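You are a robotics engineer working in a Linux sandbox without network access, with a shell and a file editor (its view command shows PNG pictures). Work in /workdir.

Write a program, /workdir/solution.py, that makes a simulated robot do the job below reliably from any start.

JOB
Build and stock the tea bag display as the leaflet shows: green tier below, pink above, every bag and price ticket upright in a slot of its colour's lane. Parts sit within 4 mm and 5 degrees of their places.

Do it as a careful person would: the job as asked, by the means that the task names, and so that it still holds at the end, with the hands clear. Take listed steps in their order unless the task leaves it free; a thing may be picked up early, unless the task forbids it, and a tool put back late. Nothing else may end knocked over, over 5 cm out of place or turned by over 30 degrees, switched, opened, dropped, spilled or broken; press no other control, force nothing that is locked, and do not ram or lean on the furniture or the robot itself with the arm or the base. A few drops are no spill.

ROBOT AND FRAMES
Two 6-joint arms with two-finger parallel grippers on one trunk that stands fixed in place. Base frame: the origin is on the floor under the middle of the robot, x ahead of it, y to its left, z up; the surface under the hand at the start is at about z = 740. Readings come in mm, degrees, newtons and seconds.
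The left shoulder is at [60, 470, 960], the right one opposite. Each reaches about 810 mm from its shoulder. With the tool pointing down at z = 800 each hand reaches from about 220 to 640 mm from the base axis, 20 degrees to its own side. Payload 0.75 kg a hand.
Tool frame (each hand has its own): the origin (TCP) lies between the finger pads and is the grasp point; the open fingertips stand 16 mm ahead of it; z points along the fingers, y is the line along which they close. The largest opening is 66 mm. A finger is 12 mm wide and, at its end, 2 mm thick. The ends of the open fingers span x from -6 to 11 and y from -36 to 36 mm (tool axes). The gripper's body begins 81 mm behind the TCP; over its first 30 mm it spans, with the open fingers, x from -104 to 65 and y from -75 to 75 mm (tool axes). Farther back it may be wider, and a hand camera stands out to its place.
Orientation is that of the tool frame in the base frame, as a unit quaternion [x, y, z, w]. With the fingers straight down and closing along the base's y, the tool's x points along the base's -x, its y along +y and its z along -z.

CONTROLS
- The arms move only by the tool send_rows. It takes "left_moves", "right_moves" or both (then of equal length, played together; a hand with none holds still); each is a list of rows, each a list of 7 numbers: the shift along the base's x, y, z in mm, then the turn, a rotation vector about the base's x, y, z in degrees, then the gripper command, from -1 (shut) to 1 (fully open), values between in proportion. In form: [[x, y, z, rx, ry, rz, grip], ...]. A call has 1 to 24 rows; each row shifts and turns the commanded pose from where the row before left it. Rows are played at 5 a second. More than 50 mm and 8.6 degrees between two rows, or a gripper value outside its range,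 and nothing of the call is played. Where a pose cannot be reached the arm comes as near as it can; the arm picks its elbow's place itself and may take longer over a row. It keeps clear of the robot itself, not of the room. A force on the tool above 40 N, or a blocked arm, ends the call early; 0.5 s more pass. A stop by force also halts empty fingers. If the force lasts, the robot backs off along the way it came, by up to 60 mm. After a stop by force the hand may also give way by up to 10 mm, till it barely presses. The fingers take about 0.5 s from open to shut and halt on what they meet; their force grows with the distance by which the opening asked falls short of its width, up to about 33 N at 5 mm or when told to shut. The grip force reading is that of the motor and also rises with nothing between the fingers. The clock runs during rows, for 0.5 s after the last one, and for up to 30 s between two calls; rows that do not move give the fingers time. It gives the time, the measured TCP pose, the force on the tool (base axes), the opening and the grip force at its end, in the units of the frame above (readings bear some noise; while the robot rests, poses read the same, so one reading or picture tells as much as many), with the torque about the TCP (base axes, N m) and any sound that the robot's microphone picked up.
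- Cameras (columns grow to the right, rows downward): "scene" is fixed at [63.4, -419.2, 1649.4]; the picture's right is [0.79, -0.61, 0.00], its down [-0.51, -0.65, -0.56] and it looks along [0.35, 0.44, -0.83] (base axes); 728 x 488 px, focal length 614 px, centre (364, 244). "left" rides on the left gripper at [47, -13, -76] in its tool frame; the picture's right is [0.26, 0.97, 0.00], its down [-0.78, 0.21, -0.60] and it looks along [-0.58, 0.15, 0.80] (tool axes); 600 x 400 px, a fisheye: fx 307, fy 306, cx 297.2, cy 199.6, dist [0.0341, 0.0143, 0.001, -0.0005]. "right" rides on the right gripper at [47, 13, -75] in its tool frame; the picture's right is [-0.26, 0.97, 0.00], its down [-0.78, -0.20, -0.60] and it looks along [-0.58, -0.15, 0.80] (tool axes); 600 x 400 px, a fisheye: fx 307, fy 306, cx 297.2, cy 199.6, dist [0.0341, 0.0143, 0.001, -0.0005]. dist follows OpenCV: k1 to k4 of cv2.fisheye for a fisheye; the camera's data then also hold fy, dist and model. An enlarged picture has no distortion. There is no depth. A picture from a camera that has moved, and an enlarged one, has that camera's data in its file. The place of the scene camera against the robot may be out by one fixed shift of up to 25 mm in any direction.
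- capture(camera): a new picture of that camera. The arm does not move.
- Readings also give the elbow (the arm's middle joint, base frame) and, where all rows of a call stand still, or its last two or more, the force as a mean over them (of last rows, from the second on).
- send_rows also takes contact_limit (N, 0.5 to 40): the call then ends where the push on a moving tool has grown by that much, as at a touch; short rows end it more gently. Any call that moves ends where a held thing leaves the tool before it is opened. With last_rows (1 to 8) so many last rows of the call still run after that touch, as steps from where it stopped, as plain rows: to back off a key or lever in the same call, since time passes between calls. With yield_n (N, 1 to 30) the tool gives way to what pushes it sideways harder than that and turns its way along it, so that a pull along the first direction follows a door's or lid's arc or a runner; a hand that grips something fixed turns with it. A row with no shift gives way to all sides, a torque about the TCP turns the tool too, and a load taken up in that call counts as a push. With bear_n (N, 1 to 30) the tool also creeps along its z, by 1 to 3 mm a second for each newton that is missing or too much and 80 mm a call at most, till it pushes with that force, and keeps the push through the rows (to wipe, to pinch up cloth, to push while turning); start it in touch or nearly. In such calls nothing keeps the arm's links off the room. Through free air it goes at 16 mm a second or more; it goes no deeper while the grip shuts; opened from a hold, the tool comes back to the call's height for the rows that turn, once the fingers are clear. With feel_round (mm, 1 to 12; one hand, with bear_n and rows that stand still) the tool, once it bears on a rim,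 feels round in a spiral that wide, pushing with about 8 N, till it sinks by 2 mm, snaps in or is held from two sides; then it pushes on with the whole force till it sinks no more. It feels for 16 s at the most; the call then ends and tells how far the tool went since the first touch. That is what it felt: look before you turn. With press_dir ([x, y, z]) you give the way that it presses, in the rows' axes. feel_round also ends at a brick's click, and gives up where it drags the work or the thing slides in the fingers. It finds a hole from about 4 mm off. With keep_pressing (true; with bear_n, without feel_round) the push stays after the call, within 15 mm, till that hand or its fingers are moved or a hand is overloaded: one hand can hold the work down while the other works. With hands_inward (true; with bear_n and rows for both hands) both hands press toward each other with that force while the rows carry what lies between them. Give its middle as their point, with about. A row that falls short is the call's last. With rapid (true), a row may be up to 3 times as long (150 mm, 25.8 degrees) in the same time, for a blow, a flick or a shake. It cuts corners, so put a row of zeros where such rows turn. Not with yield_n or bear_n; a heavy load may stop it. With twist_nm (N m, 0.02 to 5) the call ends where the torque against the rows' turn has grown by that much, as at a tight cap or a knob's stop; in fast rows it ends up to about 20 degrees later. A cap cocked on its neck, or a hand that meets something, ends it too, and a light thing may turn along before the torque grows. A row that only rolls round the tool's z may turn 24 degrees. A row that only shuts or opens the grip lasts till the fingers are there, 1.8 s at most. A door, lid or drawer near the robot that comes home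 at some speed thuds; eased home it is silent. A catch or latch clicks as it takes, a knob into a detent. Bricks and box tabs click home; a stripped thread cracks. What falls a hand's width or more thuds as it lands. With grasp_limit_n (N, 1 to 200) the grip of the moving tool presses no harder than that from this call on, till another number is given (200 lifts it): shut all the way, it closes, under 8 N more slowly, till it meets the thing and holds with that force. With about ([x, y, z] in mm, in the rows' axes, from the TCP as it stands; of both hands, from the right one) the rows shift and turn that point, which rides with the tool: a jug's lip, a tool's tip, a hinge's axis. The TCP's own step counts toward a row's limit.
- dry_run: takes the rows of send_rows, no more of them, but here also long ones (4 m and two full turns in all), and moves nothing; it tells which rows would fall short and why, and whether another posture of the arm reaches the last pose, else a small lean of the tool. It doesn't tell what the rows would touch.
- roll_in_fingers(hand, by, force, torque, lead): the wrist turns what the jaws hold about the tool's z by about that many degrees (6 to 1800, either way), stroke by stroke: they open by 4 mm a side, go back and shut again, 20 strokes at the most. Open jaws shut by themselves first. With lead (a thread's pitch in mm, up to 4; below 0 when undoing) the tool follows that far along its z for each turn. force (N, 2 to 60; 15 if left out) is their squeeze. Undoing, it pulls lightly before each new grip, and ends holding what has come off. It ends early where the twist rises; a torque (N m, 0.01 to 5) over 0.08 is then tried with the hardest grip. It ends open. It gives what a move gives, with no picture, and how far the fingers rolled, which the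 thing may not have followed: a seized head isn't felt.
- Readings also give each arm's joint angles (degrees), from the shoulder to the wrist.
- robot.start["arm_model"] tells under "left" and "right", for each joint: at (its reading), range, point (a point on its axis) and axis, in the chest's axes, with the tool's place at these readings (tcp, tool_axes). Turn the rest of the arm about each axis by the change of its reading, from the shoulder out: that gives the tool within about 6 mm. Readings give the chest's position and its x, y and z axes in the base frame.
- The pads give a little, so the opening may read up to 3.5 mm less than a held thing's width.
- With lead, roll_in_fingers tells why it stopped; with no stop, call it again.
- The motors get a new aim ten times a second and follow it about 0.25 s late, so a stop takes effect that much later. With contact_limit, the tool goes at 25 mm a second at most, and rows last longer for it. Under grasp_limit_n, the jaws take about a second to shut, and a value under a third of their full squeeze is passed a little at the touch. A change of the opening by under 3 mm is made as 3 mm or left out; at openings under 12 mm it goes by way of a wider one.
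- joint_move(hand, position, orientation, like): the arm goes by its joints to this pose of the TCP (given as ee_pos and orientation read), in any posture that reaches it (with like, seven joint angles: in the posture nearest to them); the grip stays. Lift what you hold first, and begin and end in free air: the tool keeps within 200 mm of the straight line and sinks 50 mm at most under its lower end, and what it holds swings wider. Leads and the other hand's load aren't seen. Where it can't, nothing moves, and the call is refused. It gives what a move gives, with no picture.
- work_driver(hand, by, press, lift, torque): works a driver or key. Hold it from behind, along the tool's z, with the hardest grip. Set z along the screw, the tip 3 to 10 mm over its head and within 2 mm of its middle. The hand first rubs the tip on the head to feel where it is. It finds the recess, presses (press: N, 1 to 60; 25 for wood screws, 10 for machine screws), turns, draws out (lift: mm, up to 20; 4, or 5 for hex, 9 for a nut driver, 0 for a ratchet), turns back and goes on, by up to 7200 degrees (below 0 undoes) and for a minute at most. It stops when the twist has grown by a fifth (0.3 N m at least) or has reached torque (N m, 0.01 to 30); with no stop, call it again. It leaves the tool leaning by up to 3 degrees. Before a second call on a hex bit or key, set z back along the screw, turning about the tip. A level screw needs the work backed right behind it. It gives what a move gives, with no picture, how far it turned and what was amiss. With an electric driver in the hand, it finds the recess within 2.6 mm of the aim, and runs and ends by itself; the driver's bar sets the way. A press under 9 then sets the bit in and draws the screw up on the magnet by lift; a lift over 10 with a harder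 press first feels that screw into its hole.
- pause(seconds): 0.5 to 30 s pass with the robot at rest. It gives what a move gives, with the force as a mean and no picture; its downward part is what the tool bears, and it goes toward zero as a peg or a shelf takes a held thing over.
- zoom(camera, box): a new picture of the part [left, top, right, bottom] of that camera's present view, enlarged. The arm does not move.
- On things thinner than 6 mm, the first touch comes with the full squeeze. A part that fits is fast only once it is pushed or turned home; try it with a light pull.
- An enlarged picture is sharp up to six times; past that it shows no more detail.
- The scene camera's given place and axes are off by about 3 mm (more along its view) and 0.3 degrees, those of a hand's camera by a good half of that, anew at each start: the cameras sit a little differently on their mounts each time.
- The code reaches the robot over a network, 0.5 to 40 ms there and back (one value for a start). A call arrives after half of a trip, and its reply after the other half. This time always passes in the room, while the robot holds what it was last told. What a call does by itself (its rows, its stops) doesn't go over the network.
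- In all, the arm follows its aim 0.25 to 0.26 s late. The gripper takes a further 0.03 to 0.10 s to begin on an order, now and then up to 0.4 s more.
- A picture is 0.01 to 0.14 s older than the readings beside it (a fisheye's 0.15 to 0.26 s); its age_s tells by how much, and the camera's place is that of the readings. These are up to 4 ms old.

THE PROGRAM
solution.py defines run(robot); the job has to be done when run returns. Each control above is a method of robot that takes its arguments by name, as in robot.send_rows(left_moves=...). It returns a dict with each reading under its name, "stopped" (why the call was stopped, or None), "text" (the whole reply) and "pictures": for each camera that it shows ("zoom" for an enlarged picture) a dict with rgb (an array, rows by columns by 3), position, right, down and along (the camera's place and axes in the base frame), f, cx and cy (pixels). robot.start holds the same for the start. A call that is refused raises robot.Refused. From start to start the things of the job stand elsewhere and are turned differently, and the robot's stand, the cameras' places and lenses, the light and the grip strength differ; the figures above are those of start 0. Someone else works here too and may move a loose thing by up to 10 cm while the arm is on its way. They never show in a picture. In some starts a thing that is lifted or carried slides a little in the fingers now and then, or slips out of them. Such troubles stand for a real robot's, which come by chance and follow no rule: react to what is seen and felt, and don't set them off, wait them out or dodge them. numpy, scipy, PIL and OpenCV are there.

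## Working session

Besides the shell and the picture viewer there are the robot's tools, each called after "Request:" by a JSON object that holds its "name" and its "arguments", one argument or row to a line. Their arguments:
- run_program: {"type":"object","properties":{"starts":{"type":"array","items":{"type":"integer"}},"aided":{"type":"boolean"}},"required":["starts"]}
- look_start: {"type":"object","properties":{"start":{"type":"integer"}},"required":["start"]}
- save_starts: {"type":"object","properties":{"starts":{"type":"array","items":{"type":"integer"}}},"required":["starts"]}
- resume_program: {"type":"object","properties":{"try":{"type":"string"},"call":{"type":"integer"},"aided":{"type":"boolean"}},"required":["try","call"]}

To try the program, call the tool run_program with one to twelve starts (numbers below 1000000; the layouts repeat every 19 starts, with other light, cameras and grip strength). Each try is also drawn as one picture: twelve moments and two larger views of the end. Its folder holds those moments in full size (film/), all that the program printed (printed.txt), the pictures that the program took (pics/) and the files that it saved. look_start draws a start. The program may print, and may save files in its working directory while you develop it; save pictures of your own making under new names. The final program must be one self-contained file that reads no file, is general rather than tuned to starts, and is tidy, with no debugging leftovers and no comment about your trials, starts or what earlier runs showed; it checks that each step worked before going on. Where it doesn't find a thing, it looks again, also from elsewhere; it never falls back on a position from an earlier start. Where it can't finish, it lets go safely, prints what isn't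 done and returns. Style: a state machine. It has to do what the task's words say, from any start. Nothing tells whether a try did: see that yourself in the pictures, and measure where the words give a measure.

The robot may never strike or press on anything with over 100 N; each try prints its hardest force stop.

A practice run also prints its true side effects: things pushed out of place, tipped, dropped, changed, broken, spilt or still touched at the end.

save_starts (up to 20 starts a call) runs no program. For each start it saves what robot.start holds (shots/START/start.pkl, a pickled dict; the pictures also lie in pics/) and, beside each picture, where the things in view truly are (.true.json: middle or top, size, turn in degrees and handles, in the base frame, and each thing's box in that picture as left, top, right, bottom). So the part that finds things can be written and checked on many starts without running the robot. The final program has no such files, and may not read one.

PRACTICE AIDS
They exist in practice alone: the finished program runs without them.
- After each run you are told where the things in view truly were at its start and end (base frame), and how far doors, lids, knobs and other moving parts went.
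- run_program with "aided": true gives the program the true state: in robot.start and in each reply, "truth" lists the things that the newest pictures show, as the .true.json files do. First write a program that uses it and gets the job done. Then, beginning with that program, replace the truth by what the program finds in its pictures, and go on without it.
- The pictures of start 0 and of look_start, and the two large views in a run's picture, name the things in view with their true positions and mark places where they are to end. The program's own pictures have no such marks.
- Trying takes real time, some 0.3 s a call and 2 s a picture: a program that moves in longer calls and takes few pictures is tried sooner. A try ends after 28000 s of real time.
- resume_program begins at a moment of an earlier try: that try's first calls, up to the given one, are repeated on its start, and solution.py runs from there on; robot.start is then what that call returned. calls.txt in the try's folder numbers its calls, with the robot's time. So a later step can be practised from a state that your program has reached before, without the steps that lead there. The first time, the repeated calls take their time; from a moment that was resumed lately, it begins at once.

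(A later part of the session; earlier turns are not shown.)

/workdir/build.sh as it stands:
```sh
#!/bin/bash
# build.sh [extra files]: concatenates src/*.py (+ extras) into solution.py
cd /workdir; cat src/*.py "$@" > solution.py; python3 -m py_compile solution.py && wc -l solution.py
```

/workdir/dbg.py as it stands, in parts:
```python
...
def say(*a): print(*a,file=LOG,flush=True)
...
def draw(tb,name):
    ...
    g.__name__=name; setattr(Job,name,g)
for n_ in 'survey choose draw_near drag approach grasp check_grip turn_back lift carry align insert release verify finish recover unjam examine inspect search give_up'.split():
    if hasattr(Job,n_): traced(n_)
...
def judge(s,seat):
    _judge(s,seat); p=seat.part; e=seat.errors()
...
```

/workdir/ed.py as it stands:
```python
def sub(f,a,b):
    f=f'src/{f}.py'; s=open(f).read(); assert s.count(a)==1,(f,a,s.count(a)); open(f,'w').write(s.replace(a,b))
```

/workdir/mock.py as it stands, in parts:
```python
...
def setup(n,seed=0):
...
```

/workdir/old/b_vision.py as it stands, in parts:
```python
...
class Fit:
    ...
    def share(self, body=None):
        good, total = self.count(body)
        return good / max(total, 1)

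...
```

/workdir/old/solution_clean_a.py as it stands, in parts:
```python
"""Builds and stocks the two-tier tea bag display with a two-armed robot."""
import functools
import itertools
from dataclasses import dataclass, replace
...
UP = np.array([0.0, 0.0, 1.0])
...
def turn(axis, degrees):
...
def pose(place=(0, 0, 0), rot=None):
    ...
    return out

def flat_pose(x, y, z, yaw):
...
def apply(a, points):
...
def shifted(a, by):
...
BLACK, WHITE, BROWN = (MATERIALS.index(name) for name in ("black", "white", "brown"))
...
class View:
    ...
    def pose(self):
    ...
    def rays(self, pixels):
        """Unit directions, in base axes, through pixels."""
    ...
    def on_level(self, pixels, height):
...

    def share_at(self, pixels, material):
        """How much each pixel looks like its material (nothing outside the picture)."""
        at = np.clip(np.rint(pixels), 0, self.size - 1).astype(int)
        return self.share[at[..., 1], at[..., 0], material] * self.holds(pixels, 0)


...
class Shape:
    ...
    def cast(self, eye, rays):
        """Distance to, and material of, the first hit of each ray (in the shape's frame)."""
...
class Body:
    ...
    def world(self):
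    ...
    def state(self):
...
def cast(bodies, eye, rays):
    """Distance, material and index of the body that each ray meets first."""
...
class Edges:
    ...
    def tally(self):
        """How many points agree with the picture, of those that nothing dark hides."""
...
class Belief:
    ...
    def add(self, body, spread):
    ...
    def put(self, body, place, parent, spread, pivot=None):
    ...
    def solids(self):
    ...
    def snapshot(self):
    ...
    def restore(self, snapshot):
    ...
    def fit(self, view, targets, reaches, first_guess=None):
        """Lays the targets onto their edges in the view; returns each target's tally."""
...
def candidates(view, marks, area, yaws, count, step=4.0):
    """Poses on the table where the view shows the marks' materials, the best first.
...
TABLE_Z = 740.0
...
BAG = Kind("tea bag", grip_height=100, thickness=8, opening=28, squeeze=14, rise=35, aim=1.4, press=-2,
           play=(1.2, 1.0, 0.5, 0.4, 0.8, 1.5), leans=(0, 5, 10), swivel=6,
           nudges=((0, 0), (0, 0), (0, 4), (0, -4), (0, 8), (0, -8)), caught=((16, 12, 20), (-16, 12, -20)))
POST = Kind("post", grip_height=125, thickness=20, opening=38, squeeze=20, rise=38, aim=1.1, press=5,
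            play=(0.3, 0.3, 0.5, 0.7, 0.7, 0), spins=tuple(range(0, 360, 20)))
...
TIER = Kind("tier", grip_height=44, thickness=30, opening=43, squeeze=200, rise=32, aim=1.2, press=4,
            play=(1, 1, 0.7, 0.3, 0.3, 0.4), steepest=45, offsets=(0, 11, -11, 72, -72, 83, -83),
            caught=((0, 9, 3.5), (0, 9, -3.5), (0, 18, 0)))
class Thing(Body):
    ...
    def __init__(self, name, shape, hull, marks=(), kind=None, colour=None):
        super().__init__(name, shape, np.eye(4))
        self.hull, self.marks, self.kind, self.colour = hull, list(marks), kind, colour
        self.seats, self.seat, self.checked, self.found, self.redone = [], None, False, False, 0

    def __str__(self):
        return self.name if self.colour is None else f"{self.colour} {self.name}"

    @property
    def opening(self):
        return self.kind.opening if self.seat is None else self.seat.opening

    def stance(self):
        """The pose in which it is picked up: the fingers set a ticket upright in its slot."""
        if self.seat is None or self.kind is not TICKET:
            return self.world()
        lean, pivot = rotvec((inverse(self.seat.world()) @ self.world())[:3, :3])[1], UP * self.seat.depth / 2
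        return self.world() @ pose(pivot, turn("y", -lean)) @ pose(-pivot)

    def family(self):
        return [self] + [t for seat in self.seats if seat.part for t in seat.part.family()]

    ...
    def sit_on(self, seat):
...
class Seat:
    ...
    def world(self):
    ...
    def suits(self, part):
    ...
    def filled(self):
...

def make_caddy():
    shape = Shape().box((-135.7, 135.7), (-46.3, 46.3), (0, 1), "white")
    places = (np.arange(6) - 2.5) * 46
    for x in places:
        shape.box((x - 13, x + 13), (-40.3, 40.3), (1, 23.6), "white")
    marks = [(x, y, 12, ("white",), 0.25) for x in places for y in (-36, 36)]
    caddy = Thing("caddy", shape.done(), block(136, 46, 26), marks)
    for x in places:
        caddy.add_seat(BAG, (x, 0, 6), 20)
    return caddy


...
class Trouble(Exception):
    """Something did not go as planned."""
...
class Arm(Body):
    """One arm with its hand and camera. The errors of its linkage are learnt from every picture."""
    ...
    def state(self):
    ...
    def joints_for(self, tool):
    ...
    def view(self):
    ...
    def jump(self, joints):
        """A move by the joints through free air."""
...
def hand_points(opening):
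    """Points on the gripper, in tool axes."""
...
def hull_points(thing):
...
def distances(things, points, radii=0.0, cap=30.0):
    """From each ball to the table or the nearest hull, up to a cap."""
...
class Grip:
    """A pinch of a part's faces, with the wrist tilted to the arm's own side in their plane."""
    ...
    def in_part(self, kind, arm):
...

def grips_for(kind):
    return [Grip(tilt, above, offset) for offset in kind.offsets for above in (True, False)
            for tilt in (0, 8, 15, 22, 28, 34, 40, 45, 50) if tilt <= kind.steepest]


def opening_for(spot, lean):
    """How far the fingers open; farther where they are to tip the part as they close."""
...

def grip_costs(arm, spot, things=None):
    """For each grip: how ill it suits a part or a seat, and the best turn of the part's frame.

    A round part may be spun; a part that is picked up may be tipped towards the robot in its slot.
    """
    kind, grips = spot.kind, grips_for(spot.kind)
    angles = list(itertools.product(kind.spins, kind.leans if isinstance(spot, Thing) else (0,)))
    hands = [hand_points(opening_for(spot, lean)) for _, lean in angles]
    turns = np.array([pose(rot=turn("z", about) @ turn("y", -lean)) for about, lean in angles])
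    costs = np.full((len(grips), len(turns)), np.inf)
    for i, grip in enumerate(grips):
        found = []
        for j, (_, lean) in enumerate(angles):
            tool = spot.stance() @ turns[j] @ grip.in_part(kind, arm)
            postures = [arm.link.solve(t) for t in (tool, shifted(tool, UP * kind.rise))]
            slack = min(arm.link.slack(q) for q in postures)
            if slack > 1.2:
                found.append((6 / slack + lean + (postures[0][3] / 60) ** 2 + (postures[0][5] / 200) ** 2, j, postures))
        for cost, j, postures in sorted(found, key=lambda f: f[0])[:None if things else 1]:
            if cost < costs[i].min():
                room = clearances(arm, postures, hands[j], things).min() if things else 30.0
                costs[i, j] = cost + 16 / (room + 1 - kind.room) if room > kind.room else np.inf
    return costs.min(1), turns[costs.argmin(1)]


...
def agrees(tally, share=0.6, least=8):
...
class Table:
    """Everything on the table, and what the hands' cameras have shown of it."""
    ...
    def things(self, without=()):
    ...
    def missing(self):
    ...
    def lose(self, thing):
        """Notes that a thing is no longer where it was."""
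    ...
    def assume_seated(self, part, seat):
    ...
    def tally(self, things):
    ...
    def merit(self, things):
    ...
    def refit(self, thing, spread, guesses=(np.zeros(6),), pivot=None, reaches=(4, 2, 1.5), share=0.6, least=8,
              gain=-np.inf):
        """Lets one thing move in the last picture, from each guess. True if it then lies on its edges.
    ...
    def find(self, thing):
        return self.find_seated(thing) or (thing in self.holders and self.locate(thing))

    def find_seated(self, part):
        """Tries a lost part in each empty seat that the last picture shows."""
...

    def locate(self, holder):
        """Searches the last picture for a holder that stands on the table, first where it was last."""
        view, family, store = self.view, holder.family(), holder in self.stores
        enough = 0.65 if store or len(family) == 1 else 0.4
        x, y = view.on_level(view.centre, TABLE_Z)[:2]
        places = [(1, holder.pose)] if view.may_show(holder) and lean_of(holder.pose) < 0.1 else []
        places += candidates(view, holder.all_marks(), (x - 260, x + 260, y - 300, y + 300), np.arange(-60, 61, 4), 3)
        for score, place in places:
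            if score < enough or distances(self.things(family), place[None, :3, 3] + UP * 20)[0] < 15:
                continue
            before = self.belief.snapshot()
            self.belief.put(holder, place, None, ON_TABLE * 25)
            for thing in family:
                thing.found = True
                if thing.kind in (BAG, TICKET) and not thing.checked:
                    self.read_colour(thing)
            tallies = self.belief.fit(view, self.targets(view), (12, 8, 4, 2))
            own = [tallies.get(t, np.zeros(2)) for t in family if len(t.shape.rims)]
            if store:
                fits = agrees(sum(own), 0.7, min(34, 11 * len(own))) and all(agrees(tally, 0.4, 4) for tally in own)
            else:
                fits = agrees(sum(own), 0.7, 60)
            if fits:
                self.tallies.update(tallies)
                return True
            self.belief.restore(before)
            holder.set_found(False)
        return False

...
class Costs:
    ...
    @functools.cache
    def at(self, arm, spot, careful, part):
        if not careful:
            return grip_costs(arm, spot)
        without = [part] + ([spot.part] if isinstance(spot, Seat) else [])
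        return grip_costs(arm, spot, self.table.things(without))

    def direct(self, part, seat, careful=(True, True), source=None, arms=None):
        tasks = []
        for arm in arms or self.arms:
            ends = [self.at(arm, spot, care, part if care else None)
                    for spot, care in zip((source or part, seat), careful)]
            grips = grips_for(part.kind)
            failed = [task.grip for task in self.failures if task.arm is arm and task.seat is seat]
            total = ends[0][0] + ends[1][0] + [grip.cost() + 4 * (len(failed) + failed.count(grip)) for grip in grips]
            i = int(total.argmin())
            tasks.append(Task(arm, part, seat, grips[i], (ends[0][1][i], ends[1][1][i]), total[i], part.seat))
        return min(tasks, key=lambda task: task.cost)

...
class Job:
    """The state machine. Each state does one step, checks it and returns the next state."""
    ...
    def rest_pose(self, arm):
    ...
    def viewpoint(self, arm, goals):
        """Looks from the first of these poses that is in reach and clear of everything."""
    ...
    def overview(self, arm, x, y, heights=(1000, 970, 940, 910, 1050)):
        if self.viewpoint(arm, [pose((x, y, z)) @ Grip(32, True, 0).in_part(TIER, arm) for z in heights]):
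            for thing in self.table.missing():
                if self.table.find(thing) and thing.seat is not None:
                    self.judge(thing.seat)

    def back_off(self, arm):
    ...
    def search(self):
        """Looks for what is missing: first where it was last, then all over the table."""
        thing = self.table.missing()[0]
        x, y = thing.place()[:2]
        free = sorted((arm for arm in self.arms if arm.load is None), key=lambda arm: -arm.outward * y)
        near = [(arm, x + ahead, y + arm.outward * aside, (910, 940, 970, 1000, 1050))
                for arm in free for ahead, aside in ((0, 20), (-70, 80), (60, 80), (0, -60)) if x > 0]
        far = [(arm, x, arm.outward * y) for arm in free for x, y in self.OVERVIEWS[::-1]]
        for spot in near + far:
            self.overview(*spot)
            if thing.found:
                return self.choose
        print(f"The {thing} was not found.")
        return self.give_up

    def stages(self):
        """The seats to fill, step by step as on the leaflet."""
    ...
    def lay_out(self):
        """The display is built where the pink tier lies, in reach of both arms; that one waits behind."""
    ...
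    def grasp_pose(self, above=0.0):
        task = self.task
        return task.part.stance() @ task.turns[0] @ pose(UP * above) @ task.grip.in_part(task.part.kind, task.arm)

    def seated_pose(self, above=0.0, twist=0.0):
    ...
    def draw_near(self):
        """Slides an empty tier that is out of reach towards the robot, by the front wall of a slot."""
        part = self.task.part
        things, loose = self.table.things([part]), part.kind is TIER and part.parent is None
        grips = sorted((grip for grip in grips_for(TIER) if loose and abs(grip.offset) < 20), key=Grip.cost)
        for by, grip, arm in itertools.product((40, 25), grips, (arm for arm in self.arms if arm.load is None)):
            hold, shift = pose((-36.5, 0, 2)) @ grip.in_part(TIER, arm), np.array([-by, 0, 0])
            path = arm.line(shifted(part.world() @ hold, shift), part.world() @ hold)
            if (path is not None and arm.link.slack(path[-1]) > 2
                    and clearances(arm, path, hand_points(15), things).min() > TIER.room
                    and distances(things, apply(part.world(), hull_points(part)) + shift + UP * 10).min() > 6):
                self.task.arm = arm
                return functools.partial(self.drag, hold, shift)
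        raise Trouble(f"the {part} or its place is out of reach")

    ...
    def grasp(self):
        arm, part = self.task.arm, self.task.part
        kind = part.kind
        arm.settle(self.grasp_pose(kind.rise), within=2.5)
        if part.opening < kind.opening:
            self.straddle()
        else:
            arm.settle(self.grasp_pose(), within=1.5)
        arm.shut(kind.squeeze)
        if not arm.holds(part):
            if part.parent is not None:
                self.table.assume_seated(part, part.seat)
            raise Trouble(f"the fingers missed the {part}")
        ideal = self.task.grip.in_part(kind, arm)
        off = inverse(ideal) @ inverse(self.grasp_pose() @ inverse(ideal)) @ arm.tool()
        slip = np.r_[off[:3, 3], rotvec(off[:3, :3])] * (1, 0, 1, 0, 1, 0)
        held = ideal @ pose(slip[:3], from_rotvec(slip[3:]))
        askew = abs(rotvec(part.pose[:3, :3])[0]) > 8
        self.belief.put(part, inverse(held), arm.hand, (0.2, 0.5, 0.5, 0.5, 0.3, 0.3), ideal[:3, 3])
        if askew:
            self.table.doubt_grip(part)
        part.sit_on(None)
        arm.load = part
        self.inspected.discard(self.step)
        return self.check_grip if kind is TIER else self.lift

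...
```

View /workdir/m.png

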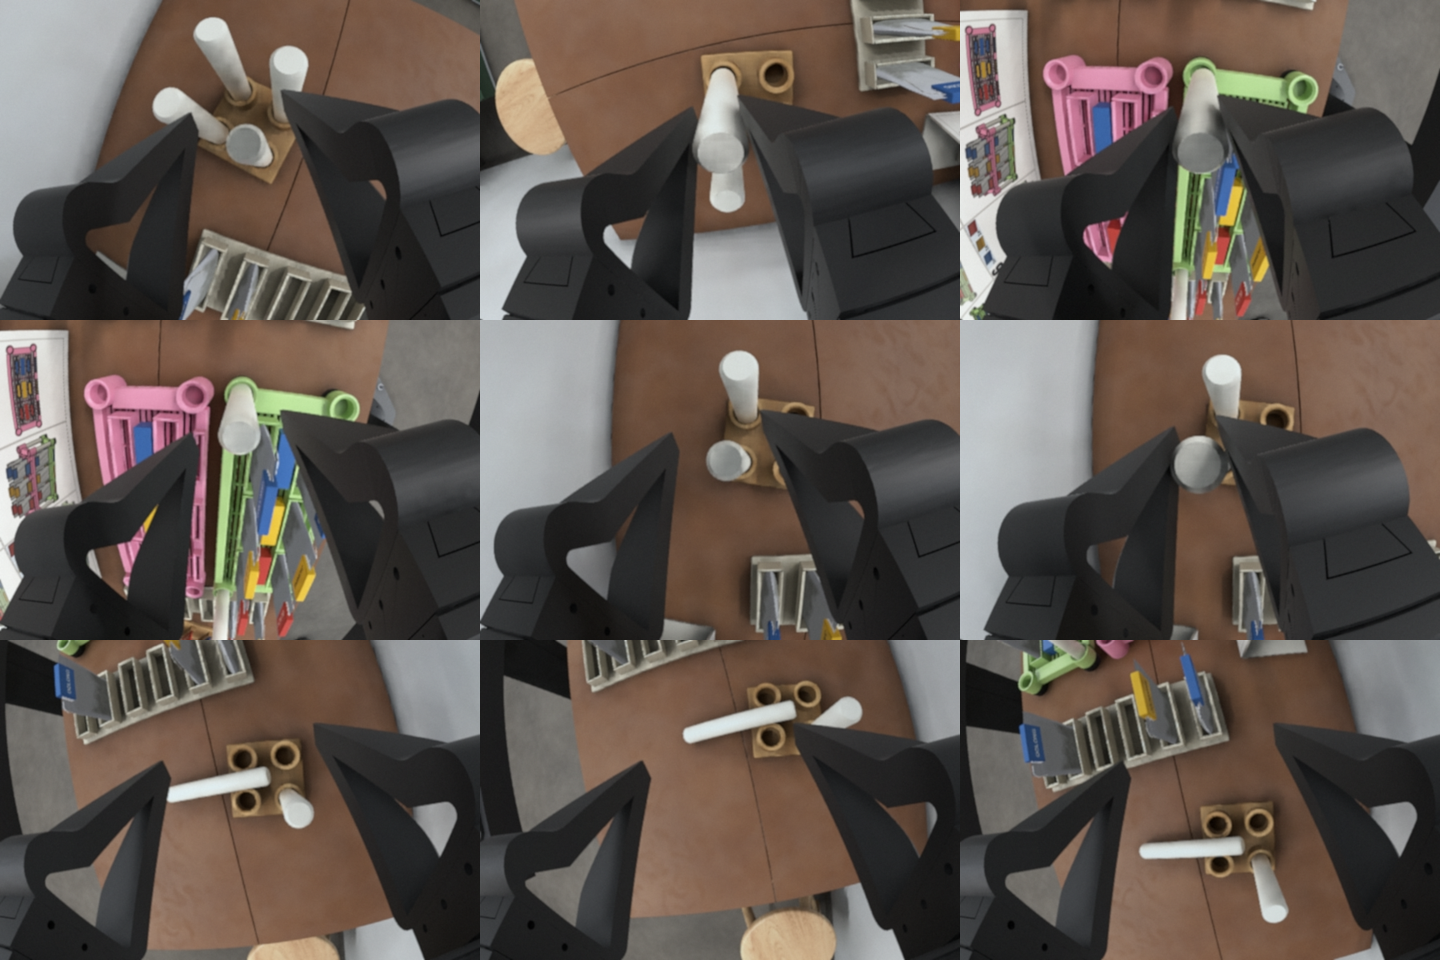

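```bash
cd /workdir && python3 - <<'EOF'
import glob,re,os
n=0
for d in sorted(glob.glob('runs/0[123][0-9]_start*')):
    r=int(os.path.basename(d)[:3])
    if r<18 or not os.path.exists(d+'/log.txt'): continue
    n+=1
    task=state=''; k=0
    for l in open(d+'/log.txt'):
        if l.startswith('TASK'): task=' '.join(l.split(' from')[0].split()[1:]); k+=1; src=l.split(' from')[1].split(' to')[0]
        m=re.match(r'  (\w+) c\d+',l)
        if m: state=m.group(1)
        if l.startswith('!') and ('left the' in l): print(os.path.basename(d),'task',k,task,src,state,re.findall(r'row \d+',l), 'DONE' if 'is built' in open(d+'/printed.txt').read() else 'notdone')
print(n)
EOF
```

```text
018_start15 task 14 right pink tier  [503.2 -96.  740. ] carry ['row 8'] notdone
019_start28 task 2 left green tier  [526.4  72.1 740. ] lift ['row 10'] notdone
019_start30 task 9 right post  [ 535.2 -367.5  748. ] lift ['row 7'] notdone
019_start30 task 14 left pink tier  [504.2   8.  740. ] lift ['row 8'] notdone
020_start43 task 2 left green tier  [531.7  50.2 740. ] carry ['row 9'] DONE
021_start66 task 2 left green tier  [526.8  74.5 740. ] lift ['row 10'] DONE
027_start112 task 15 right post  [ 362.4 -260.9  747.9] carry ['row 8'] notdone
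027_start116 task 2 left green tier  [542.1  -6.1 740. ] lift ['row 10'] DONE
028_start124 task 1 left pink tier  [422.5 -47.4 740. ] lift ['row 8'] notdone
028_start124 task 24 left yellow price ticket  [595.8 342.7 745.9] give_up ['row 22'] notdone
032_start151 task 2 right green tier  [533.2 -71.6 740. ] lift ['row 10'] DONE
032_start153 task 1 left pink tier  [349.4 -31.9 740. ] lift ['row 9'] notdone
034_start166 task 15 left pink tier  [553.2  27.3 740. ] carry ['row 7'] DONE
034_start171 task 15 left pink tier  [512.6  26.  740. ] carry ['row 10'] DONE
035_start166 task 15 right post  [ 642.1 -377.3  747.9] lift ['row 8'] DONE
142
```

```bash
cd /workdir && cp -r src old/src_clean_a
cat > t_tmp.py <<'EOF'
from ed import sub
sub('a_base','import functools\n','import copy\nimport functools\n')
sub('b_vision','''    def share_at(self, pixels, material):''','''    def without(self, bodies, material):
        """The same view, less the material that these bodies account for."""
        pixels = np.mgrid[1:self.size[1]:3, 1:self.size[0]:3][::-1]
        met = cast(bodies, self.pose()[:3, 3], self.rays(pixels.reshape(2, -1).T))[1].reshape(pixels.shape[1:])
        rest = copy.copy(self)
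        rest.share = self.share.copy()
        rest.share[..., material] *= cv2.resize((met != material).astype(np.float32), tuple(self.size))
        return rest

    def share_at(self, pixels, material):''')
sub('c_parts','''    def stance(self):
        """The pose in which''','''    @property
    def fallen(self):
        return self.kind is POST and self.parent is None

    def stance(self):
        """The pose in which''')
sub('c_parts','''def make_caddy():''','''def fallen_marks(place):
    """What a post looks like that lies in this pose: white along its axis, and not around it."""
    inside = [(0, 0, z) for z in (10, 68, 125)]
    around = [(0, side * 17, z) for side in (1, -1) for _, _, z in inside] + [(0, 0, -18), (0, 0, 153)]
    return [(*np.round(point), ("white",), weight) for points, weight in ((inside, 1), (around, -0.25))
            for point in apply(place, points)]


def make_caddy():''')
sub('e_plan','''def grips_for(kind):
    return [Grip(tilt, above, offset) for offset in kind.offsets for above in (True, False)
            for tilt in (0, 8, 15, 22, 28, 34, 40, 45, 50) if tilt <= kind.steepest]
''','''def grips_for(part):
    """A fallen post may be taken off its axis, which keeps the fingertips clear of the table."""
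    if part.fallen:
        return tuple(Grip(tilt, True, offset) for offset in (0, 6, -6, 11, -11) for tilt in (22, 34, 42, 50, 60))
    return tuple(Grip(tilt, above, offset) for offset in part.kind.offsets for above in (True, False)
                 for tilt in (0, 8, 15, 22, 28, 34, 40, 45, 50) if tilt <= part.kind.steepest)
''')
sub('e_plan','''def grip_costs(arm, spot, things=None):
    """For each grip: how ill it suits a part or a seat, and the best turn of the part's frame.

    A round part may be spun; a part that is picked up may be tipped towards the robot in its slot.
    """
    kind, grips = spot.kind, grips_for(spot.kind)
    angles = list(itertools.product(kind.spins, kind.leans if isinstance(spot, Thing) else (0,)))
    hands = [hand_points(opening_for(spot, lean)) for _, lean in angles]
    turns = np.array([pose(rot=turn("z", about) @ turn("y", -lean)) for about, lean in angles])
''','''def grip_costs(arm, spot, grips, things=None):
    """For each grip: how ill it suits a part or a seat, and the best turn of the part's frame.

    A round part may be spun, and taken by either end once it has fallen.
    A part that is picked up may be tipped towards the robot in its slot.
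    """
    kind, picked = spot.kind, isinstance(spot, Thing)
    ends = [np.eye(4)] + ([pose(spot.hull.middle * 2, turn("x", 180))] if picked and spot.fallen else [])
    angles = list(itertools.product(ends, kind.spins, kind.leans if picked else (0,)))
    hands = [hand_points(opening_for(spot, lean)) for *_, lean in angles]
    turns = np.array([end @ pose(rot=turn("z", about) @ turn("y", -lean)) for end, about, lean in angles])
''')
sub('e_plan','for j, (_, lean) in enumerate(angles):','for j, (*_, lean) in enumerate(angles):')
sub('f_sight','''        return self.find_seated(thing) or (thing in self.holders and self.locate(thing))
''','''        if thing in self.holders:
            return self.find_seated(thing) or self.locate(thing)
        return self.find_seated(thing) or (thing.kind is POST and self.find_fallen(thing))

    def area_in_view(self):
        x, y = self.view.on_level(self.view.centre, TABLE_Z)[:2]
        return x - 260, x + 260, y - 300, y + 300
''')
sub('f_sight','''        x, y = view.on_level(view.centre, TABLE_Z)[:2]
        places''','''        places''')
sub('f_sight','(x - 260, x + 260, y - 300, y + 300), np.arange(-60','self.area_in_view(), np.arange(-60')
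sub('f_sight','''    def locate(self, holder):''','''    def find_fallen(self, post):
        """Searches the last picture for a post that lies on the table or leans on something."""
        rest, places = self.view.without(self.belief.solids(), WHITE), []
        for height, slope in ((10, 0), (40, 0), (10, 15), (10, 35), (10, 60), (10, 90)):
            lying = pose(UP * height, turn("y", 90 - slope))
            found = candidates(rest, fallen_marks(lying), self.area_in_view(), np.arange(0, 360, 5), 2)
            places += [place @ lying for score, place in found if score > 0.6]
        fits, before, post.found = [], self.belief.snapshot(), True
        for place in places:
            self.belief.put(post, place, None, np.zeros(6))
            self.tallies[post] = np.zeros(2, int)
            if self.refit(post, (6, 6, 6, 6, 6, 0), pivot=post.hull.middle, reaches=(10, 6, 3, 1.5), share=0.75,
                          least=36):
                fits.append((self.merit([post]), self.belief.snapshot()))
            self.belief.restore(before)
        post.found = bool(fits)
        if fits:
            self.belief.restore(max(fits, key=lambda fit: fit[0])[1])
        return post.found

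    def locate(self, holder):''')
sub('g_job','''    def at(self, arm, spot, careful, part):
        if not careful:
            return grip_costs(arm, spot)
        without = [part] + ([spot.part] if isinstance(spot, Seat) else [])
        return grip_costs(arm, spot, self.table.things(without))
''','''    def at(self, arm, spot, grips, part):
        """With a part, the hand has to keep clear of all other things."""
        if part is None:
            return grip_costs(arm, spot, grips)
        without = [part] + ([spot.part] if isinstance(spot, Seat) else [])
        return grip_costs(arm, spot, grips, self.table.things(without))
''')
sub('g_job','''        tasks = []
        for arm in arms or self.arms:
            ends = [self.at(arm, spot, care, part if care else None)
                    for spot, care in zip((source or part, seat), careful)]
            grips = grips_for(part.kind)
''','''        tasks, grips = [], grips_for(part)
        for arm in arms or self.arms:
            ends = [self.at(arm, spot, grips, part if care else None)
                    for spot, care in zip((source or part, seat), careful)]
''')
sub('g_job','grip in grips_for(TIER) if','grip in grips_for(part) if')
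sub('g_job','''        x, y = thing.place()[:2]
        free = sorted((arm for arm in self.arms if arm.load is None), key=lambda arm: -arm.outward * y)
        near = [(arm, x + ahead, y + arm.outward * aside, (910, 940, 970, 1000, 1050))
                for arm in free for ahead, aside in ((0, 20), (-70, 80), (60, 80), (0, -60)) if x > 0]
        far = [(arm, x, arm.outward * y) for arm in free for x, y in self.OVERVIEWS[::-1]]
        for spot in near + far:
            self.overview(*spot)
            if thing.found:
                return self.choose
        print(f"The {thing} was not found.")
        return self.give_up
''','''        for spot in self.lookouts(thing):
            self.overview(*spot)
            if thing.found:
                return functools.partial(self.size_up, thing) if thing.fallen else self.choose
        print(f"The {thing} was not found.")
        return self.give_up

    def size_up(self, post):
        """One picture tells little of how high a fallen post lies, so it is seen from more sides."""
        good, tested = 0, 0
        for spot in self.lookouts(post)[:4]:
            if self.overview(*spot):
                good, tested = self.table.tally([post]) + (good, tested)
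        if not agrees((good, tested)):
            self.table.lose(post)
            raise Trouble(f"the {post} is not where it seemed to be")
        return self.choose
''')
sub('g_job','''        if self.viewpoint(arm, [pose((x, y, z)) @ Grip(32, True, 0).in_part(TIER, arm) for z in heights]):
            for thing in self.table.missing():
                if self.table.find(thing) and thing.seat is not None:
                    self.judge(thing.seat)
''','''        looked = self.viewpoint(arm, [pose((x, y, z)) @ Grip(32, True, 0).in_part(TIER, arm) for z in heights])
        for thing in self.table.missing() if looked else ():
            if self.table.find(thing) and thing.seat is not None:
                self.judge(thing.seat)
        return looked

    def lookouts(self, thing):
        """Overviews for the free hands: first around where a thing was last, then all over the table."""
        x, y = apply(thing.world(), thing.hull.middle)[:2]
        free = sorted((arm for arm in self.arms if arm.load is None), key=lambda arm: -arm.outward * y)
        near = [(arm, x + ahead, y + arm.outward * aside, (910, 940, 970, 1000, 1050))
                for arm in free for ahead, aside in ((0, 20), (-70, 80), (60, 80), (0, -60)) if x > 0]
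        return near + [(arm, x, arm.outward * y) for arm in free for x, y in self.OVERVIEWS[::-1]]
''')
sub('g_job','''        """Looks for what is missing: first where it was last, then all over the table."""
''','')
sub('g_job','''        task = self.task
        return task.part.stance() @ task.turns[0] @ pose(UP * above) @ task.grip.in_part(task.part.kind, task.arm)
''','''        task, stance = self.task, self.task.part.stance() @ self.task.turns[0]
        way_out = UP if task.part.fallen else stance[:3, 2]
        return shifted(stance @ task.grip.in_part(task.part.kind, task.arm), way_out * above)
''')
sub('g_job','askew = abs(','askew = part.fallen or abs(')
EOF
python3 t_tmp.py && sed -i "s/inspect search give_up'/inspect search size_up give_up'/" dbg.py && cat > exp7.py <<'EOF'

# ---- experiment: every post is let go once, early in its carry; ends when the posts are in
_rng=np.random.default_rng(); _dropped=set(); _armed=[]
_carry=Job.carry
def carry(s):
    p=s.task.part
    if p.kind is POST and p not in _dropped: _dropped.add(p); _armed.append(int(_rng.integers(4,9)))
    return _carry(s)
Job.carry=carry
_send=Arm._send
def send(s,rows,**o):
    if _armed and s.load is not None:
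        k=_armed.pop(); rows=[list(r) for r in rows][:k+2]; s.grip=0.1
        for r in rows[k-1:]: r[6]=0.1
        say('DROP at row',k)
    return _send(s,rows,**o)
Arm._send=send
_choose=Job.choose
def choose(s):
    if s.front is not None and not s.table.missing() and all(x.filled() for x in s.stages()[1]): return s.finish
    return _choose(s)
Job.choose=choose
_ff=Table.find_fallen
def ff(s,p):
    t0=time.process_time(); r=_ff(s,p); say('   fallen?',r,apply(p.world(),[(0,0,0),(0,0,135)]).ravel() if r else '',f'{time.process_time()-t0:.1f}s')
    if r: draw(s,f'{len(DUMP["looks"])-1:03d} fallen')
    return r
Table.find_fallen=ff
EOF
./build.sh dbg.py exp7.py && cat > t_fall.py <<'EOF'
"""planner test: a post lies somewhere around the stand; bags are in"""
from mock import *
import mock
np.set_printoptions(suppress=True,linewidth=200,precision=1)
for n in map(int,sys.argv[1:]):
    rng=np.random.default_rng(n)
    for rep in range(3):
        bot,job=setup(n); t=job.table; job.lay_out()
        for tier,seat in ((t.green,job.front),(t.pink,job.back)): tier.pose=seat.place; tier.sit_on(seat); tier.checked=True
        bags=[p for p in t.parts if p.kind is BAG]
        for seat in job.stages()[0]:
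            p=next(b for b in bags if seat.suits(b) and b.parent in t.stores); t.assume_seated(p,seat); p.checked=True
        job.inspected.add(1); posts=[p for p in t.parts if p.kind is POST]; k=rng.integers(0,4)
        seats=sorted(job.stages()[1],key=lambda s:-s.place[0,3])
        for p,seat in list(zip(posts[1:],seats))[:k]: t.assume_seated(p,seat); p.checked=True
        p=posts[0]; t.lose(p); p.found=True
        while True:
            c=t.stores[2].place()+np.r_[rng.normal(0,80,2)-(30,0),10]; p.pose=flat_pose(*c,rng.uniform(0,360))@pose(rot=turn('y',90))@pose(-UP*67.5)
            if distances(t.things([p]),apply(p.world(),hull_points(p))+UP*3).min()>0 and c[0]<t.leaflet.place()[0]+40: break
        for a in job.arms: a.jump(a.joints_for(job.rest_pose(a)))
        t0=time.time(); log=[]; state=job.choose; ends=apply(p.world(),[(0,0,0),(0,0,135)])[:,:2].ravel()
        try:
            while state and not all(s.filled() for s in job.stages()[1]):
                if state==job.approach and job.task.part.fallen:
                    q=job.task; log.append(f"{q.arm.side[0]} {q.grip.tilt} o{q.grip.offset} cost {q.cost:.0f} to {q.seat.place[:2,3]}")
                last=state; state=state()
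        except Trouble as e: log.append(f'!!! {last.__name__} {e}')
        print(n,k,ends,'stand',t.stores[2].place()[:2],f'{time.time()-t0:.0f}s',*log,flush=True)
EOF
(./py t_fall.py 0 1 2 3 4 5 > a.txt 2>&1 & ./py t_fall.py 6 7 8 9 10 11 > b.txt 2>&1; wait; cat a.txt b.txt)
```

```text
2235 solution.py
0 3 [ 390.8 -256.   285.  -339.8] stand [ 410.7 -326.9] 1s l 22 o0 cost inf to [ -50. -145.] !!! draw_near the post or its place is out of reach
0 2 [ 288.7 -270.8  373.  -376.3] stand [ 410.7 -326.9] 5s l 22 o0 cost inf to [-50. 145.] !!! draw_near the post or its place is out of reach
0 2 [ 237.  -334.3  325.1 -436.6] stand [ 410.7 -326.9] 5s l 22 o0 cost inf to [-50. 145.] !!! draw_near the post or its place is out of reach
1 1 [ 592.5 -345.6  723.6 -377.8] stand [ 584.5 -442.2] 9s l 22 o0 cost inf to [-50. 145.] !!! draw_near the post or its place is out of reach
1 2 [ 414.8 -522.8  392.1 -389.7] stand [ 584.5 -442.2] 6s l 22 o0 cost inf to [-50. 145.] !!! draw_near the post or its place is out of reach
1 2 [ 463.8 -391.   536.  -505. ] stand [ 584.5 -442.2] 5s l 22 o0 cost inf to [-50. 145.] !!! draw_near the post or its place is out of reach
2 3 [ 276.6 -553.8  316.7 -424.9] stand [ 465. -369.] 1s l 22 o0 cost inf to [ -50. -145.] !!! draw_near the post or its place is out of reach
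2 1 [ 566.9 -484.9  442.  -433.8] stand [ 465. -369.] 10s l 22 o0 cost inf to [-50. 145.] !!! draw_near the post or its place is out of reach
2 1 [ 646.6 -431.   511.6 -429.3] stand [ 465. -369.] 10s l 22 o0 cost inf to [-50. 145.] !!! draw_near the post or its place is out of reach
3 3 [ 437.3 -396.   319.9 -462.7] stand [ 613.  -462.8] 1s l 22 o0 cost inf to [ -50. -145.] !!! draw_near the post or its place is out of reach
3 0 [ 464.6 -528.9  594.5 -565.5] stand [ 613.  -462.8] 15s l 22 o0 cost inf to [ 50. 145.] !!! draw_near the post or its place is out of reach
3 3 [ 699.2 -476.6  627.2 -590.8] stand [ 613.  -462.8] 1s l 22 o0 cost inf to [ -50. -145.] !!! draw_near the post or its place is out of reach
4 2 [ 199.7 -351.8  242.9 -479.6] stand [ 382.6 -415.3] 5s l 22 o0 cost inf to [-50. 145.] !!! draw_near the post or its place is out of reach
4 3 [ 429.4 -525.5  299.5 -562.3] stand [ 382.6 -415.3] 1s l 22 o0 cost inf to [ -50. -145.] !!! draw_near the post or its place is out of reach
4 1 [ 462.3 -324.5  495.  -455.4] stand [ 382.6 -415.3] 9s l 22 o0 cost inf to [-50. 145.] !!! draw_near the post or its place is out of reach
5 2 [ 391.1 -439.   361.  -307.4] stand [ 512.  -353.4] 5s l 22 o0 cost inf to [-50. 145.] !!! draw_near the post or its place is out of reach
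5 3 [ 351.8 -293.1  486.8 -293.8] stand [ 512.  -353.4] 1s l 22 o0 cost inf to [ -50. -145.] !!! draw_near the post or its place is out of reach
5 0 [ 316.8 -419.1  450.  -440.9] stand [ 512.  -353.4] 14s l 22 o0 cost inf to [ 50. 145.] !!! draw_near the post or its place is out of reach
6 1 [ 446.1 -366.4  384.3 -486.4] stand [ 546.5 -415.4] 10s l 22 o0 cost inf to [-50. 145.] !!! draw_near the post or its place is out of reach
6 2 [ 415.8 -417.2  445.4 -549. ] stand [ 546.5 -415.4] 5s l 22 o0 cost inf to [-50. 145.] !!! draw_near the post or its place is out of reach
6 0 [ 345.4 -605.7  431.7 -501.9] stand [ 546.5 -415.4] 17s l 22 o0 cost inf to [ 50. 145.] !!! draw_near the post or its place is out of reach
7 3 [ 358.2 -384.5  493.1 -380.1] stand [ 492. -303.] 1s l 22 o0 cost inf to [ -50. -145.] !!! draw_near the post or its place is out of reach
7 2 [ 403.  -292.7  305.9 -386.5] stand [ 492. -303.] 4s l 22 o0 cost inf to [-50. 145.] !!! draw_near the post or its place is out of reach
7 1 [ 366.  -277.9  263.3 -365.6] stand [ 492. -303.] 9s l 22 o0 cost inf to [-50. 145.] !!! draw_near the post or its place is out of reach
8 2 [ 356.9 -465.3  389.3 -596.4] stand [ 510. -422.] 5s l 22 o0 cost inf to [-50. 145.] !!! draw_near the post or its place is out of reach
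8 1 [ 357.4 -462.8  232.6 -411.4] stand [ 510. -422.] 11s l 22 o0 cost inf to [-50. 145.] !!! draw_near the post or its place is out of reach
8 1 [ 430.2 -440.6  425.2 -305.7] stand [ 510. -422.] 11s l 22 o0 cost inf to [-50. 145.] !!! draw_near the post or its place is out of reach
9 1 [ 437.3 -423.5  460.5 -556.5] stand [ 459.5 -357.5] 9s l 22 o0 cost inf to [-50. 145.] !!! draw_near the post or its place is out of reach
9 3 [ 616.7 -225.5  645.8 -357.3] stand [ 459.5 -357.5] 1s l 22 o0 cost inf to [ -50. -145.] !!! draw_near the post or its place is out of reach
9 3 [ 544.8 -330.6  537.  -465.4] stand [ 459.5 -357.5] 1s l 22 o0 cost inf to [ -50. -145.] !!! draw_near the post or its place is out of reach
10 3 [ 463.3 -495.2  586.6 -550. ] stand [ 559.1 -444.8] 1s l 22 o0 cost inf to [ -50. -145.] !!! draw_near the post or its place is out of reach
10 3 [ 510.3 -644.8  596.8 -541.1] stand [ 559.1 -444.8] 1s l 22 o0 cost inf to [ -50. -145.] !!! draw_near the post or its place is out of reach
10 1 [ 473.6 -597.2  426.9 -470.6] stand [ 559.1 -444.8] 9s l 22 o0 cost inf to [-50. 145.] !!! draw_near the post or its place is out of reach
11 0 [ 646.5 -290.   576.2 -405.3] stand [ 516.  -339.9] 16s l 22 o0 cost inf to [ 50. 145.] !!! draw_near the post or its place is out of reach
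11 0 [ 399.1 -313.4  442.6 -441.2] stand [ 516.  -339.9] 18s l 22 o0 cost inf to [ 50. 145.] !!! draw_near the post or its place is out of reach
11 3 [ 469.  -464.1  397.2 -349.8] stand [ 516.  -339.9] 1s l 22 o0 cost inf to [ -50. -145.] !!! draw_near the post or its place is out of reach
```

```bash
cd /workdir && sed -i 's/for offset in (0, 6, -6, 11, -11) for tilt/for offset in (0, 7, -7, 13, -13) for tilt/' src/e_plan.py && (./py t_fall.py 0 1 2 3 4 5 > a.txt 2>&1 & ./py t_fall.py 6 7 8 9 10 11 > b.txt 2>&1; wait; cat a.txt b.txt | sed 's/the post or its place is//')
```

```text
0 3 [ 390.8 -256.   285.  -339.8] stand [ 410.7 -326.9] 1s l 22 o0 cost inf to [ -50. -145.] !!! draw_near  out of reach
0 2 [ 288.7 -270.8  373.  -376.3] stand [ 410.7 -326.9] 5s l 22 o0 cost inf to [-50. 145.] !!! draw_near  out of reach
0 2 [ 237.  -334.3  325.1 -436.6] stand [ 410.7 -326.9] 5s l 22 o0 cost inf to [-50. 145.] !!! draw_near  out of reach
1 1 [ 592.5 -345.6  723.6 -377.8] stand [ 584.5 -442.2] 10s l 22 o0 cost inf to [-50. 145.] !!! draw_near  out of reach
1 2 [ 414.8 -522.8  392.1 -389.7] stand [ 584.5 -442.2] 6s l 22 o0 cost inf to [-50. 145.] !!! draw_near  out of reach
1 2 [ 463.8 -391.   536.  -505. ] stand [ 584.5 -442.2] 6s l 22 o0 cost inf to [-50. 145.] !!! draw_near  out of reach
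2 3 [ 276.6 -553.8  316.7 -424.9] stand [ 465. -369.] 1s l 22 o0 cost inf to [ -50. -145.] !!! draw_near  out of reach
2 1 [ 566.9 -484.9  442.  -433.8] stand [ 465. -369.] 10s l 22 o0 cost inf to [-50. 145.] !!! draw_near  out of reach
2 1 [ 646.6 -431.   511.6 -429.3] stand [ 465. -369.] 11s l 22 o0 cost inf to [-50. 145.] !!! draw_near  out of reach
3 3 [ 437.3 -396.   319.9 -462.7] stand [ 613.  -462.8] 1s l 22 o0 cost inf to [ -50. -145.] !!! draw_near  out of reach
3 0 [ 464.6 -528.9  594.5 -565.5] stand [ 613.  -462.8] 16s l 22 o0 cost inf to [ 50. 145.] !!! draw_near  out of reach
3 3 [ 699.2 -476.6  627.2 -590.8] stand [ 613.  -462.8] 1s l 22 o0 cost inf to [ -50. -145.] !!! draw_near  out of reach
4 2 [ 199.7 -351.8  242.9 -479.6] stand [ 382.6 -415.3] 5s l 22 o0 cost inf to [-50. 145.] !!! draw_near  out of reach
4 3 [ 429.4 -525.5  299.5 -562.3] stand [ 382.6 -415.3] 1s l 22 o0 cost inf to [ -50. -145.] !!! draw_near  out of reach
4 1 [ 462.3 -324.5  495.  -455.4] stand [ 382.6 -415.3] 10s l 22 o0 cost inf to [-50. 145.] !!! draw_near  out of reach
5 2 [ 391.1 -439.   361.  -307.4] stand [ 512.  -353.4] 5s l 22 o0 cost inf to [-50. 145.] !!! draw_near  out of reach
5 3 [ 351.8 -293.1  486.8 -293.8] stand [ 512.  -353.4] 1s l 22 o0 cost inf to [ -50. -145.] !!! draw_near  out of reach
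5 0 [ 316.8 -419.1  450.  -440.9] stand [ 512.  -353.4] 15s l 22 o0 cost inf to [ 50. 145.] !!! draw_near  out of reach
6 1 [ 446.1 -366.4  384.3 -486.4] stand [ 546.5 -415.4] 11s l 22 o0 cost inf to [-50. 145.] !!! draw_near  out of reach
6 2 [ 415.8 -417.2  445.4 -549. ] stand [ 546.5 -415.4] 5s l 22 o0 cost inf to [-50. 145.] !!! draw_near  out of reach
6 0 [ 345.4 -605.7  431.7 -501.9] stand [ 546.5 -415.4] 19s l 22 o0 cost inf to [ 50. 145.] !!! draw_near  out of reach
7 3 [ 358.2 -384.5  493.1 -380.1] stand [ 492. -303.] 1s l 22 o0 cost inf to [ -50. -145.] !!! draw_near  out of reach
7 2 [ 403.  -292.7  305.9 -386.5] stand [ 492. -303.] 5s l 22 o0 cost inf to [-50. 145.] !!! draw_near  out of reach
7 1 [ 366.  -277.9  263.3 -365.6] stand [ 492. -303.] 9s l 22 o0 cost inf to [-50. 145.] !!! draw_near  out of reach
8 2 [ 356.9 -465.3  389.3 -596.4] stand [ 510. -422.] 5s l 22 o0 cost inf to [-50. 145.] !!! draw_near  out of reach
8 1 [ 357.4 -462.8  232.6 -411.4] stand [ 510. -422.] 12s l 22 o0 cost inf to [-50. 145.] !!! draw_near  out of reach
8 1 [ 430.2 -440.6  425.2 -305.7] stand [ 510. -422.] 11s l 22 o0 cost inf to [-50. 145.] !!! draw_near  out of reach
9 1 [ 437.3 -423.5  460.5 -556.5] stand [ 459.5 -357.5] 9s l 22 o0 cost inf to [-50. 145.] !!! draw_near  out of reach
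9 3 [ 616.7 -225.5  645.8 -357.3] stand [ 459.5 -357.5] 1s l 22 o0 cost inf to [ -50. -145.] !!! draw_near  out of reach
9 3 [ 544.8 -330.6  537.  -465.4] stand [ 459.5 -357.5] 1s l 22 o0 cost inf to [ -50. -145.] !!! draw_near  out of reach
10 3 [ 463.3 -495.2  586.6 -550. ] stand [ 559.1 -444.8] 1s l 22 o0 cost inf to [ -50. -145.] !!! draw_near  out of reach
10 3 [ 510.3 -644.8  596.8 -541.1] stand [ 559.1 -444.8] 1s l 22 o0 cost inf to [ -50. -145.] !!! draw_near  out of reach
10 1 [ 473.6 -597.2  426.9 -470.6] stand [ 559.1 -444.8] 9s l 22 o0 cost inf to [-50. 145.] !!! draw_near  out of reach
11 0 [ 646.5 -290.   576.2 -405.3] stand [ 516.  -339.9] 17s l 22 o0 cost inf to [ 50. 145.] !!! draw_near  out of reach
11 0 [ 399.1 -313.4  442.6 -441.2] stand [ 516.  -339.9] 19s l 22 o0 cost inf to [ 50. 145.] !!! draw_near  out of reach
11 3 [ 469.  -464.1  397.2 -349.8] stand [ 516.  -339.9] 1s l 22 o0 cost inf to [ -50. -145.] !!! draw_near  out of reach
```

```bash
cd /workdir && python3 - <<'EOF'
from ed import sub
sub('f_sight','turn("y", 90 - slope))','turn("x", 90 - slope))')
sub('c_parts','around = [(0, side * 17, z)','around = [(side * 17, 0, z)')
EOF
sed -i "s/turn('y',90)/turn('x',90)/" t_fall.py; (./py t_fall.py 0 1 2 3 4 5 > a.txt 2>&1 & ./py t_fall.py 6 7 8 9 10 11 > b.txt 2>&1; wait; cat a.txt b.txt | sed 's/the post or its place is//')
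```

```text
0 3 [ 302.9 -396.1  423.5 -456.9] stand [ 410.7 -326.9] 2s r 34 o-13 cost 8 to [ -50. -145.]
0 2 [ 247.9 -435.5  324.1 -324.1] stand [ 410.7 -326.9] 13s r 34 o-13 cost 14 to [-50. 145.] !!! carry the right arm finds no free way
0 3 [ 455.5 -386.9  584.2 -346.2] stand [ 410.7 -326.9] 1s l 22 o0 cost inf to [ -50. -145.] !!! draw_near  out of reach
1 1 [ 336.9 -467.6  470.  -444.9] stand [ 584.5 -442.2] 10s l 22 o0 cost inf to [-50. 145.] !!! draw_near  out of reach
1 2 [ 509.6 -523.6  421.6 -421.3] stand [ 584.5 -442.2] 9s r 42 o-13 cost 12 to [-50. 145.]
1 3 [ 409.8 -544.3  542.1 -517.4] stand [ 584.5 -442.2] 1s l 22 o0 cost inf to [ -50. -145.] !!! draw_near  out of reach
2 3 [ 356.3 -345.5  430.  -458.6] stand [ 465. -369.] 2s r 34 o-13 cost 8 to [ -50. -145.]
2 1 [ 232.2 -469.3  361.1 -509.5] stand [ 465. -369.] 11s l 22 o0 cost inf to [-50. 145.] !!! draw_near  out of reach
2 1 [ 386.9 -350.1  302.3 -455.4] stand [ 465. -369.] 16s r 60 o-13 cost 33 to [-50. 145.]
3 3 [ 411.9 -488.1  345.3 -370.7] stand [ 613.  -462.8] 2s r 34 o-13 cost 8 to [ -50. -145.]
3 0 [ 538.  -547.   555.7 -413.1] stand [ 613.  -462.8] 21s r 34 o-13 cost 9 to [-50. 145.]
3 1 [ 498.9 -404.1  629.  -368.3] stand [ 613.  -462.8] 8s l 22 o0 cost inf to [-50. 145.] !!! draw_near  out of reach
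4 2 [ 285.2 -394.1  157.3 -437.3] stand [ 382.6 -415.3] 5s l 22 o0 cost inf to [-50. 145.] !!! draw_near  out of reach
4 3 [ 382.9 -608.9  346.1 -479. ] stand [ 382.6 -415.3] 3s r 34 o-13 cost 8 to [ -50. -145.]
4 1 [ 246.2 -168.8  220.  -301.3] stand [ 382.6 -415.3] 15s r 34 o-13 cost 9 to [-50. 145.]
5 2 [ 310.3 -388.3  441.9 -358.2] stand [ 512.  -353.4] 4s l 22 o0 cost inf to [-50. 145.] !!! draw_near  out of reach
5 3 [ 535.8 -476.4  414.9 -416.4] stand [ 512.  -353.4] 2s r 50 o-13 cost 21 to [ -50. -145.]
5 2 [ 471.3 -260.   378.7 -358.2] stand [ 512.  -353.4] 4s l 22 o0 cost inf to [-50. 145.] !!! draw_near  out of reach
6 1 [ 475.2 -457.3  355.2 -395.5] stand [ 546.5 -415.4] 10s l 22 o0 cost inf to [-50. 145.] !!! draw_near  out of reach
6 2 [ 496.4 -468.3  364.7 -497.9] stand [ 546.5 -415.4] 4s l 22 o0 cost inf to [-50. 145.] !!! draw_near  out of reach
6 0 [ 336.7 -510.7  440.5 -597. ] stand [ 546.5 -415.4] 22s r 34 o-13 cost 9 to [ 50. 145.]
7 3 [ 423.4 -314.8  427.9 -449.8] stand [ 492. -303.] 2s r 34 o-13 cost 9 to [ -50. -145.]
7 2 [ 555.7 -408.5  582.7 -276.2] stand [ 492. -303.] 8s r 50 o-13 cost 18 to [-50. 145.]
7 3 [ 430.1 -387.7  420.7 -522.4] stand [ 492. -303.] 2s r 34 o-13 cost 9 to [ -50. -145.]
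8 2 [ 438.6 -514.7  307.5 -547.1] stand [ 510. -422.] 8s r 50 o-13 cost 18 to [-50. 145.]
8 1 [ 269.3 -499.5  320.7 -374.7] stand [ 510. -422.] 29s r 42 o-13 cost 17 to [-50. 145.]
8 1 [ 537.7 -479.5  670.7 -502.3] stand [ 510. -422.] 10s l 22 o0 cost inf to [-50. 145.] !!! draw_near  out of reach
9 1 [ 515.4 -478.4  382.4 -501.6] stand [ 459.5 -357.5] 15s r 50 o-13 cost 19 to [-50. 145.]
9 3 [ 264.5 -177.2  269.3 -312.1] stand [ 459.5 -357.5] 5s r 50 o-13 cost 17 to [ -50. -145.]
9 0 [ 402.8 -275.3  392.4 -409.9] stand [ 459.5 -357.5] 16s l 22 o0 cost inf to [ 50. 145.] !!! draw_near  out of reach
10 3 [ 416.6 -467.5  525.5 -547.3] stand [ 559.1 -444.8] 2s r 50 o-13 cost 19 to [ -50. -145.]
10 3 [ 499.6 -570.   437.7 -450. ] stand [ 559.1 -444.8] 2s r 34 o-13 cost 10 to [ -50. -145.]
10 3 [ 398.  -494.2  504.6 -577. ] stand [ 559.1 -444.8] 2s r 50 o-13 cost 18 to [ -50. -145.]
11 0 [ 582.7 -175.5  606.9 -308.3] stand [ 516.  -339.9] 21s r 42 o-13 cost 14 to [ 50. 145.]
11 0 [ 433.3 -321.1  491.1 -443.1] stand [ 516.  -339.9] 17s r 42 o-13 cost 12 to [ 50. 145.]
11 2 [ 496.3 -533.6  595.3 -441.8] stand [ 516.  -339.9] 9s r 34 o-13 cost 13 to [-50. 145.]
```

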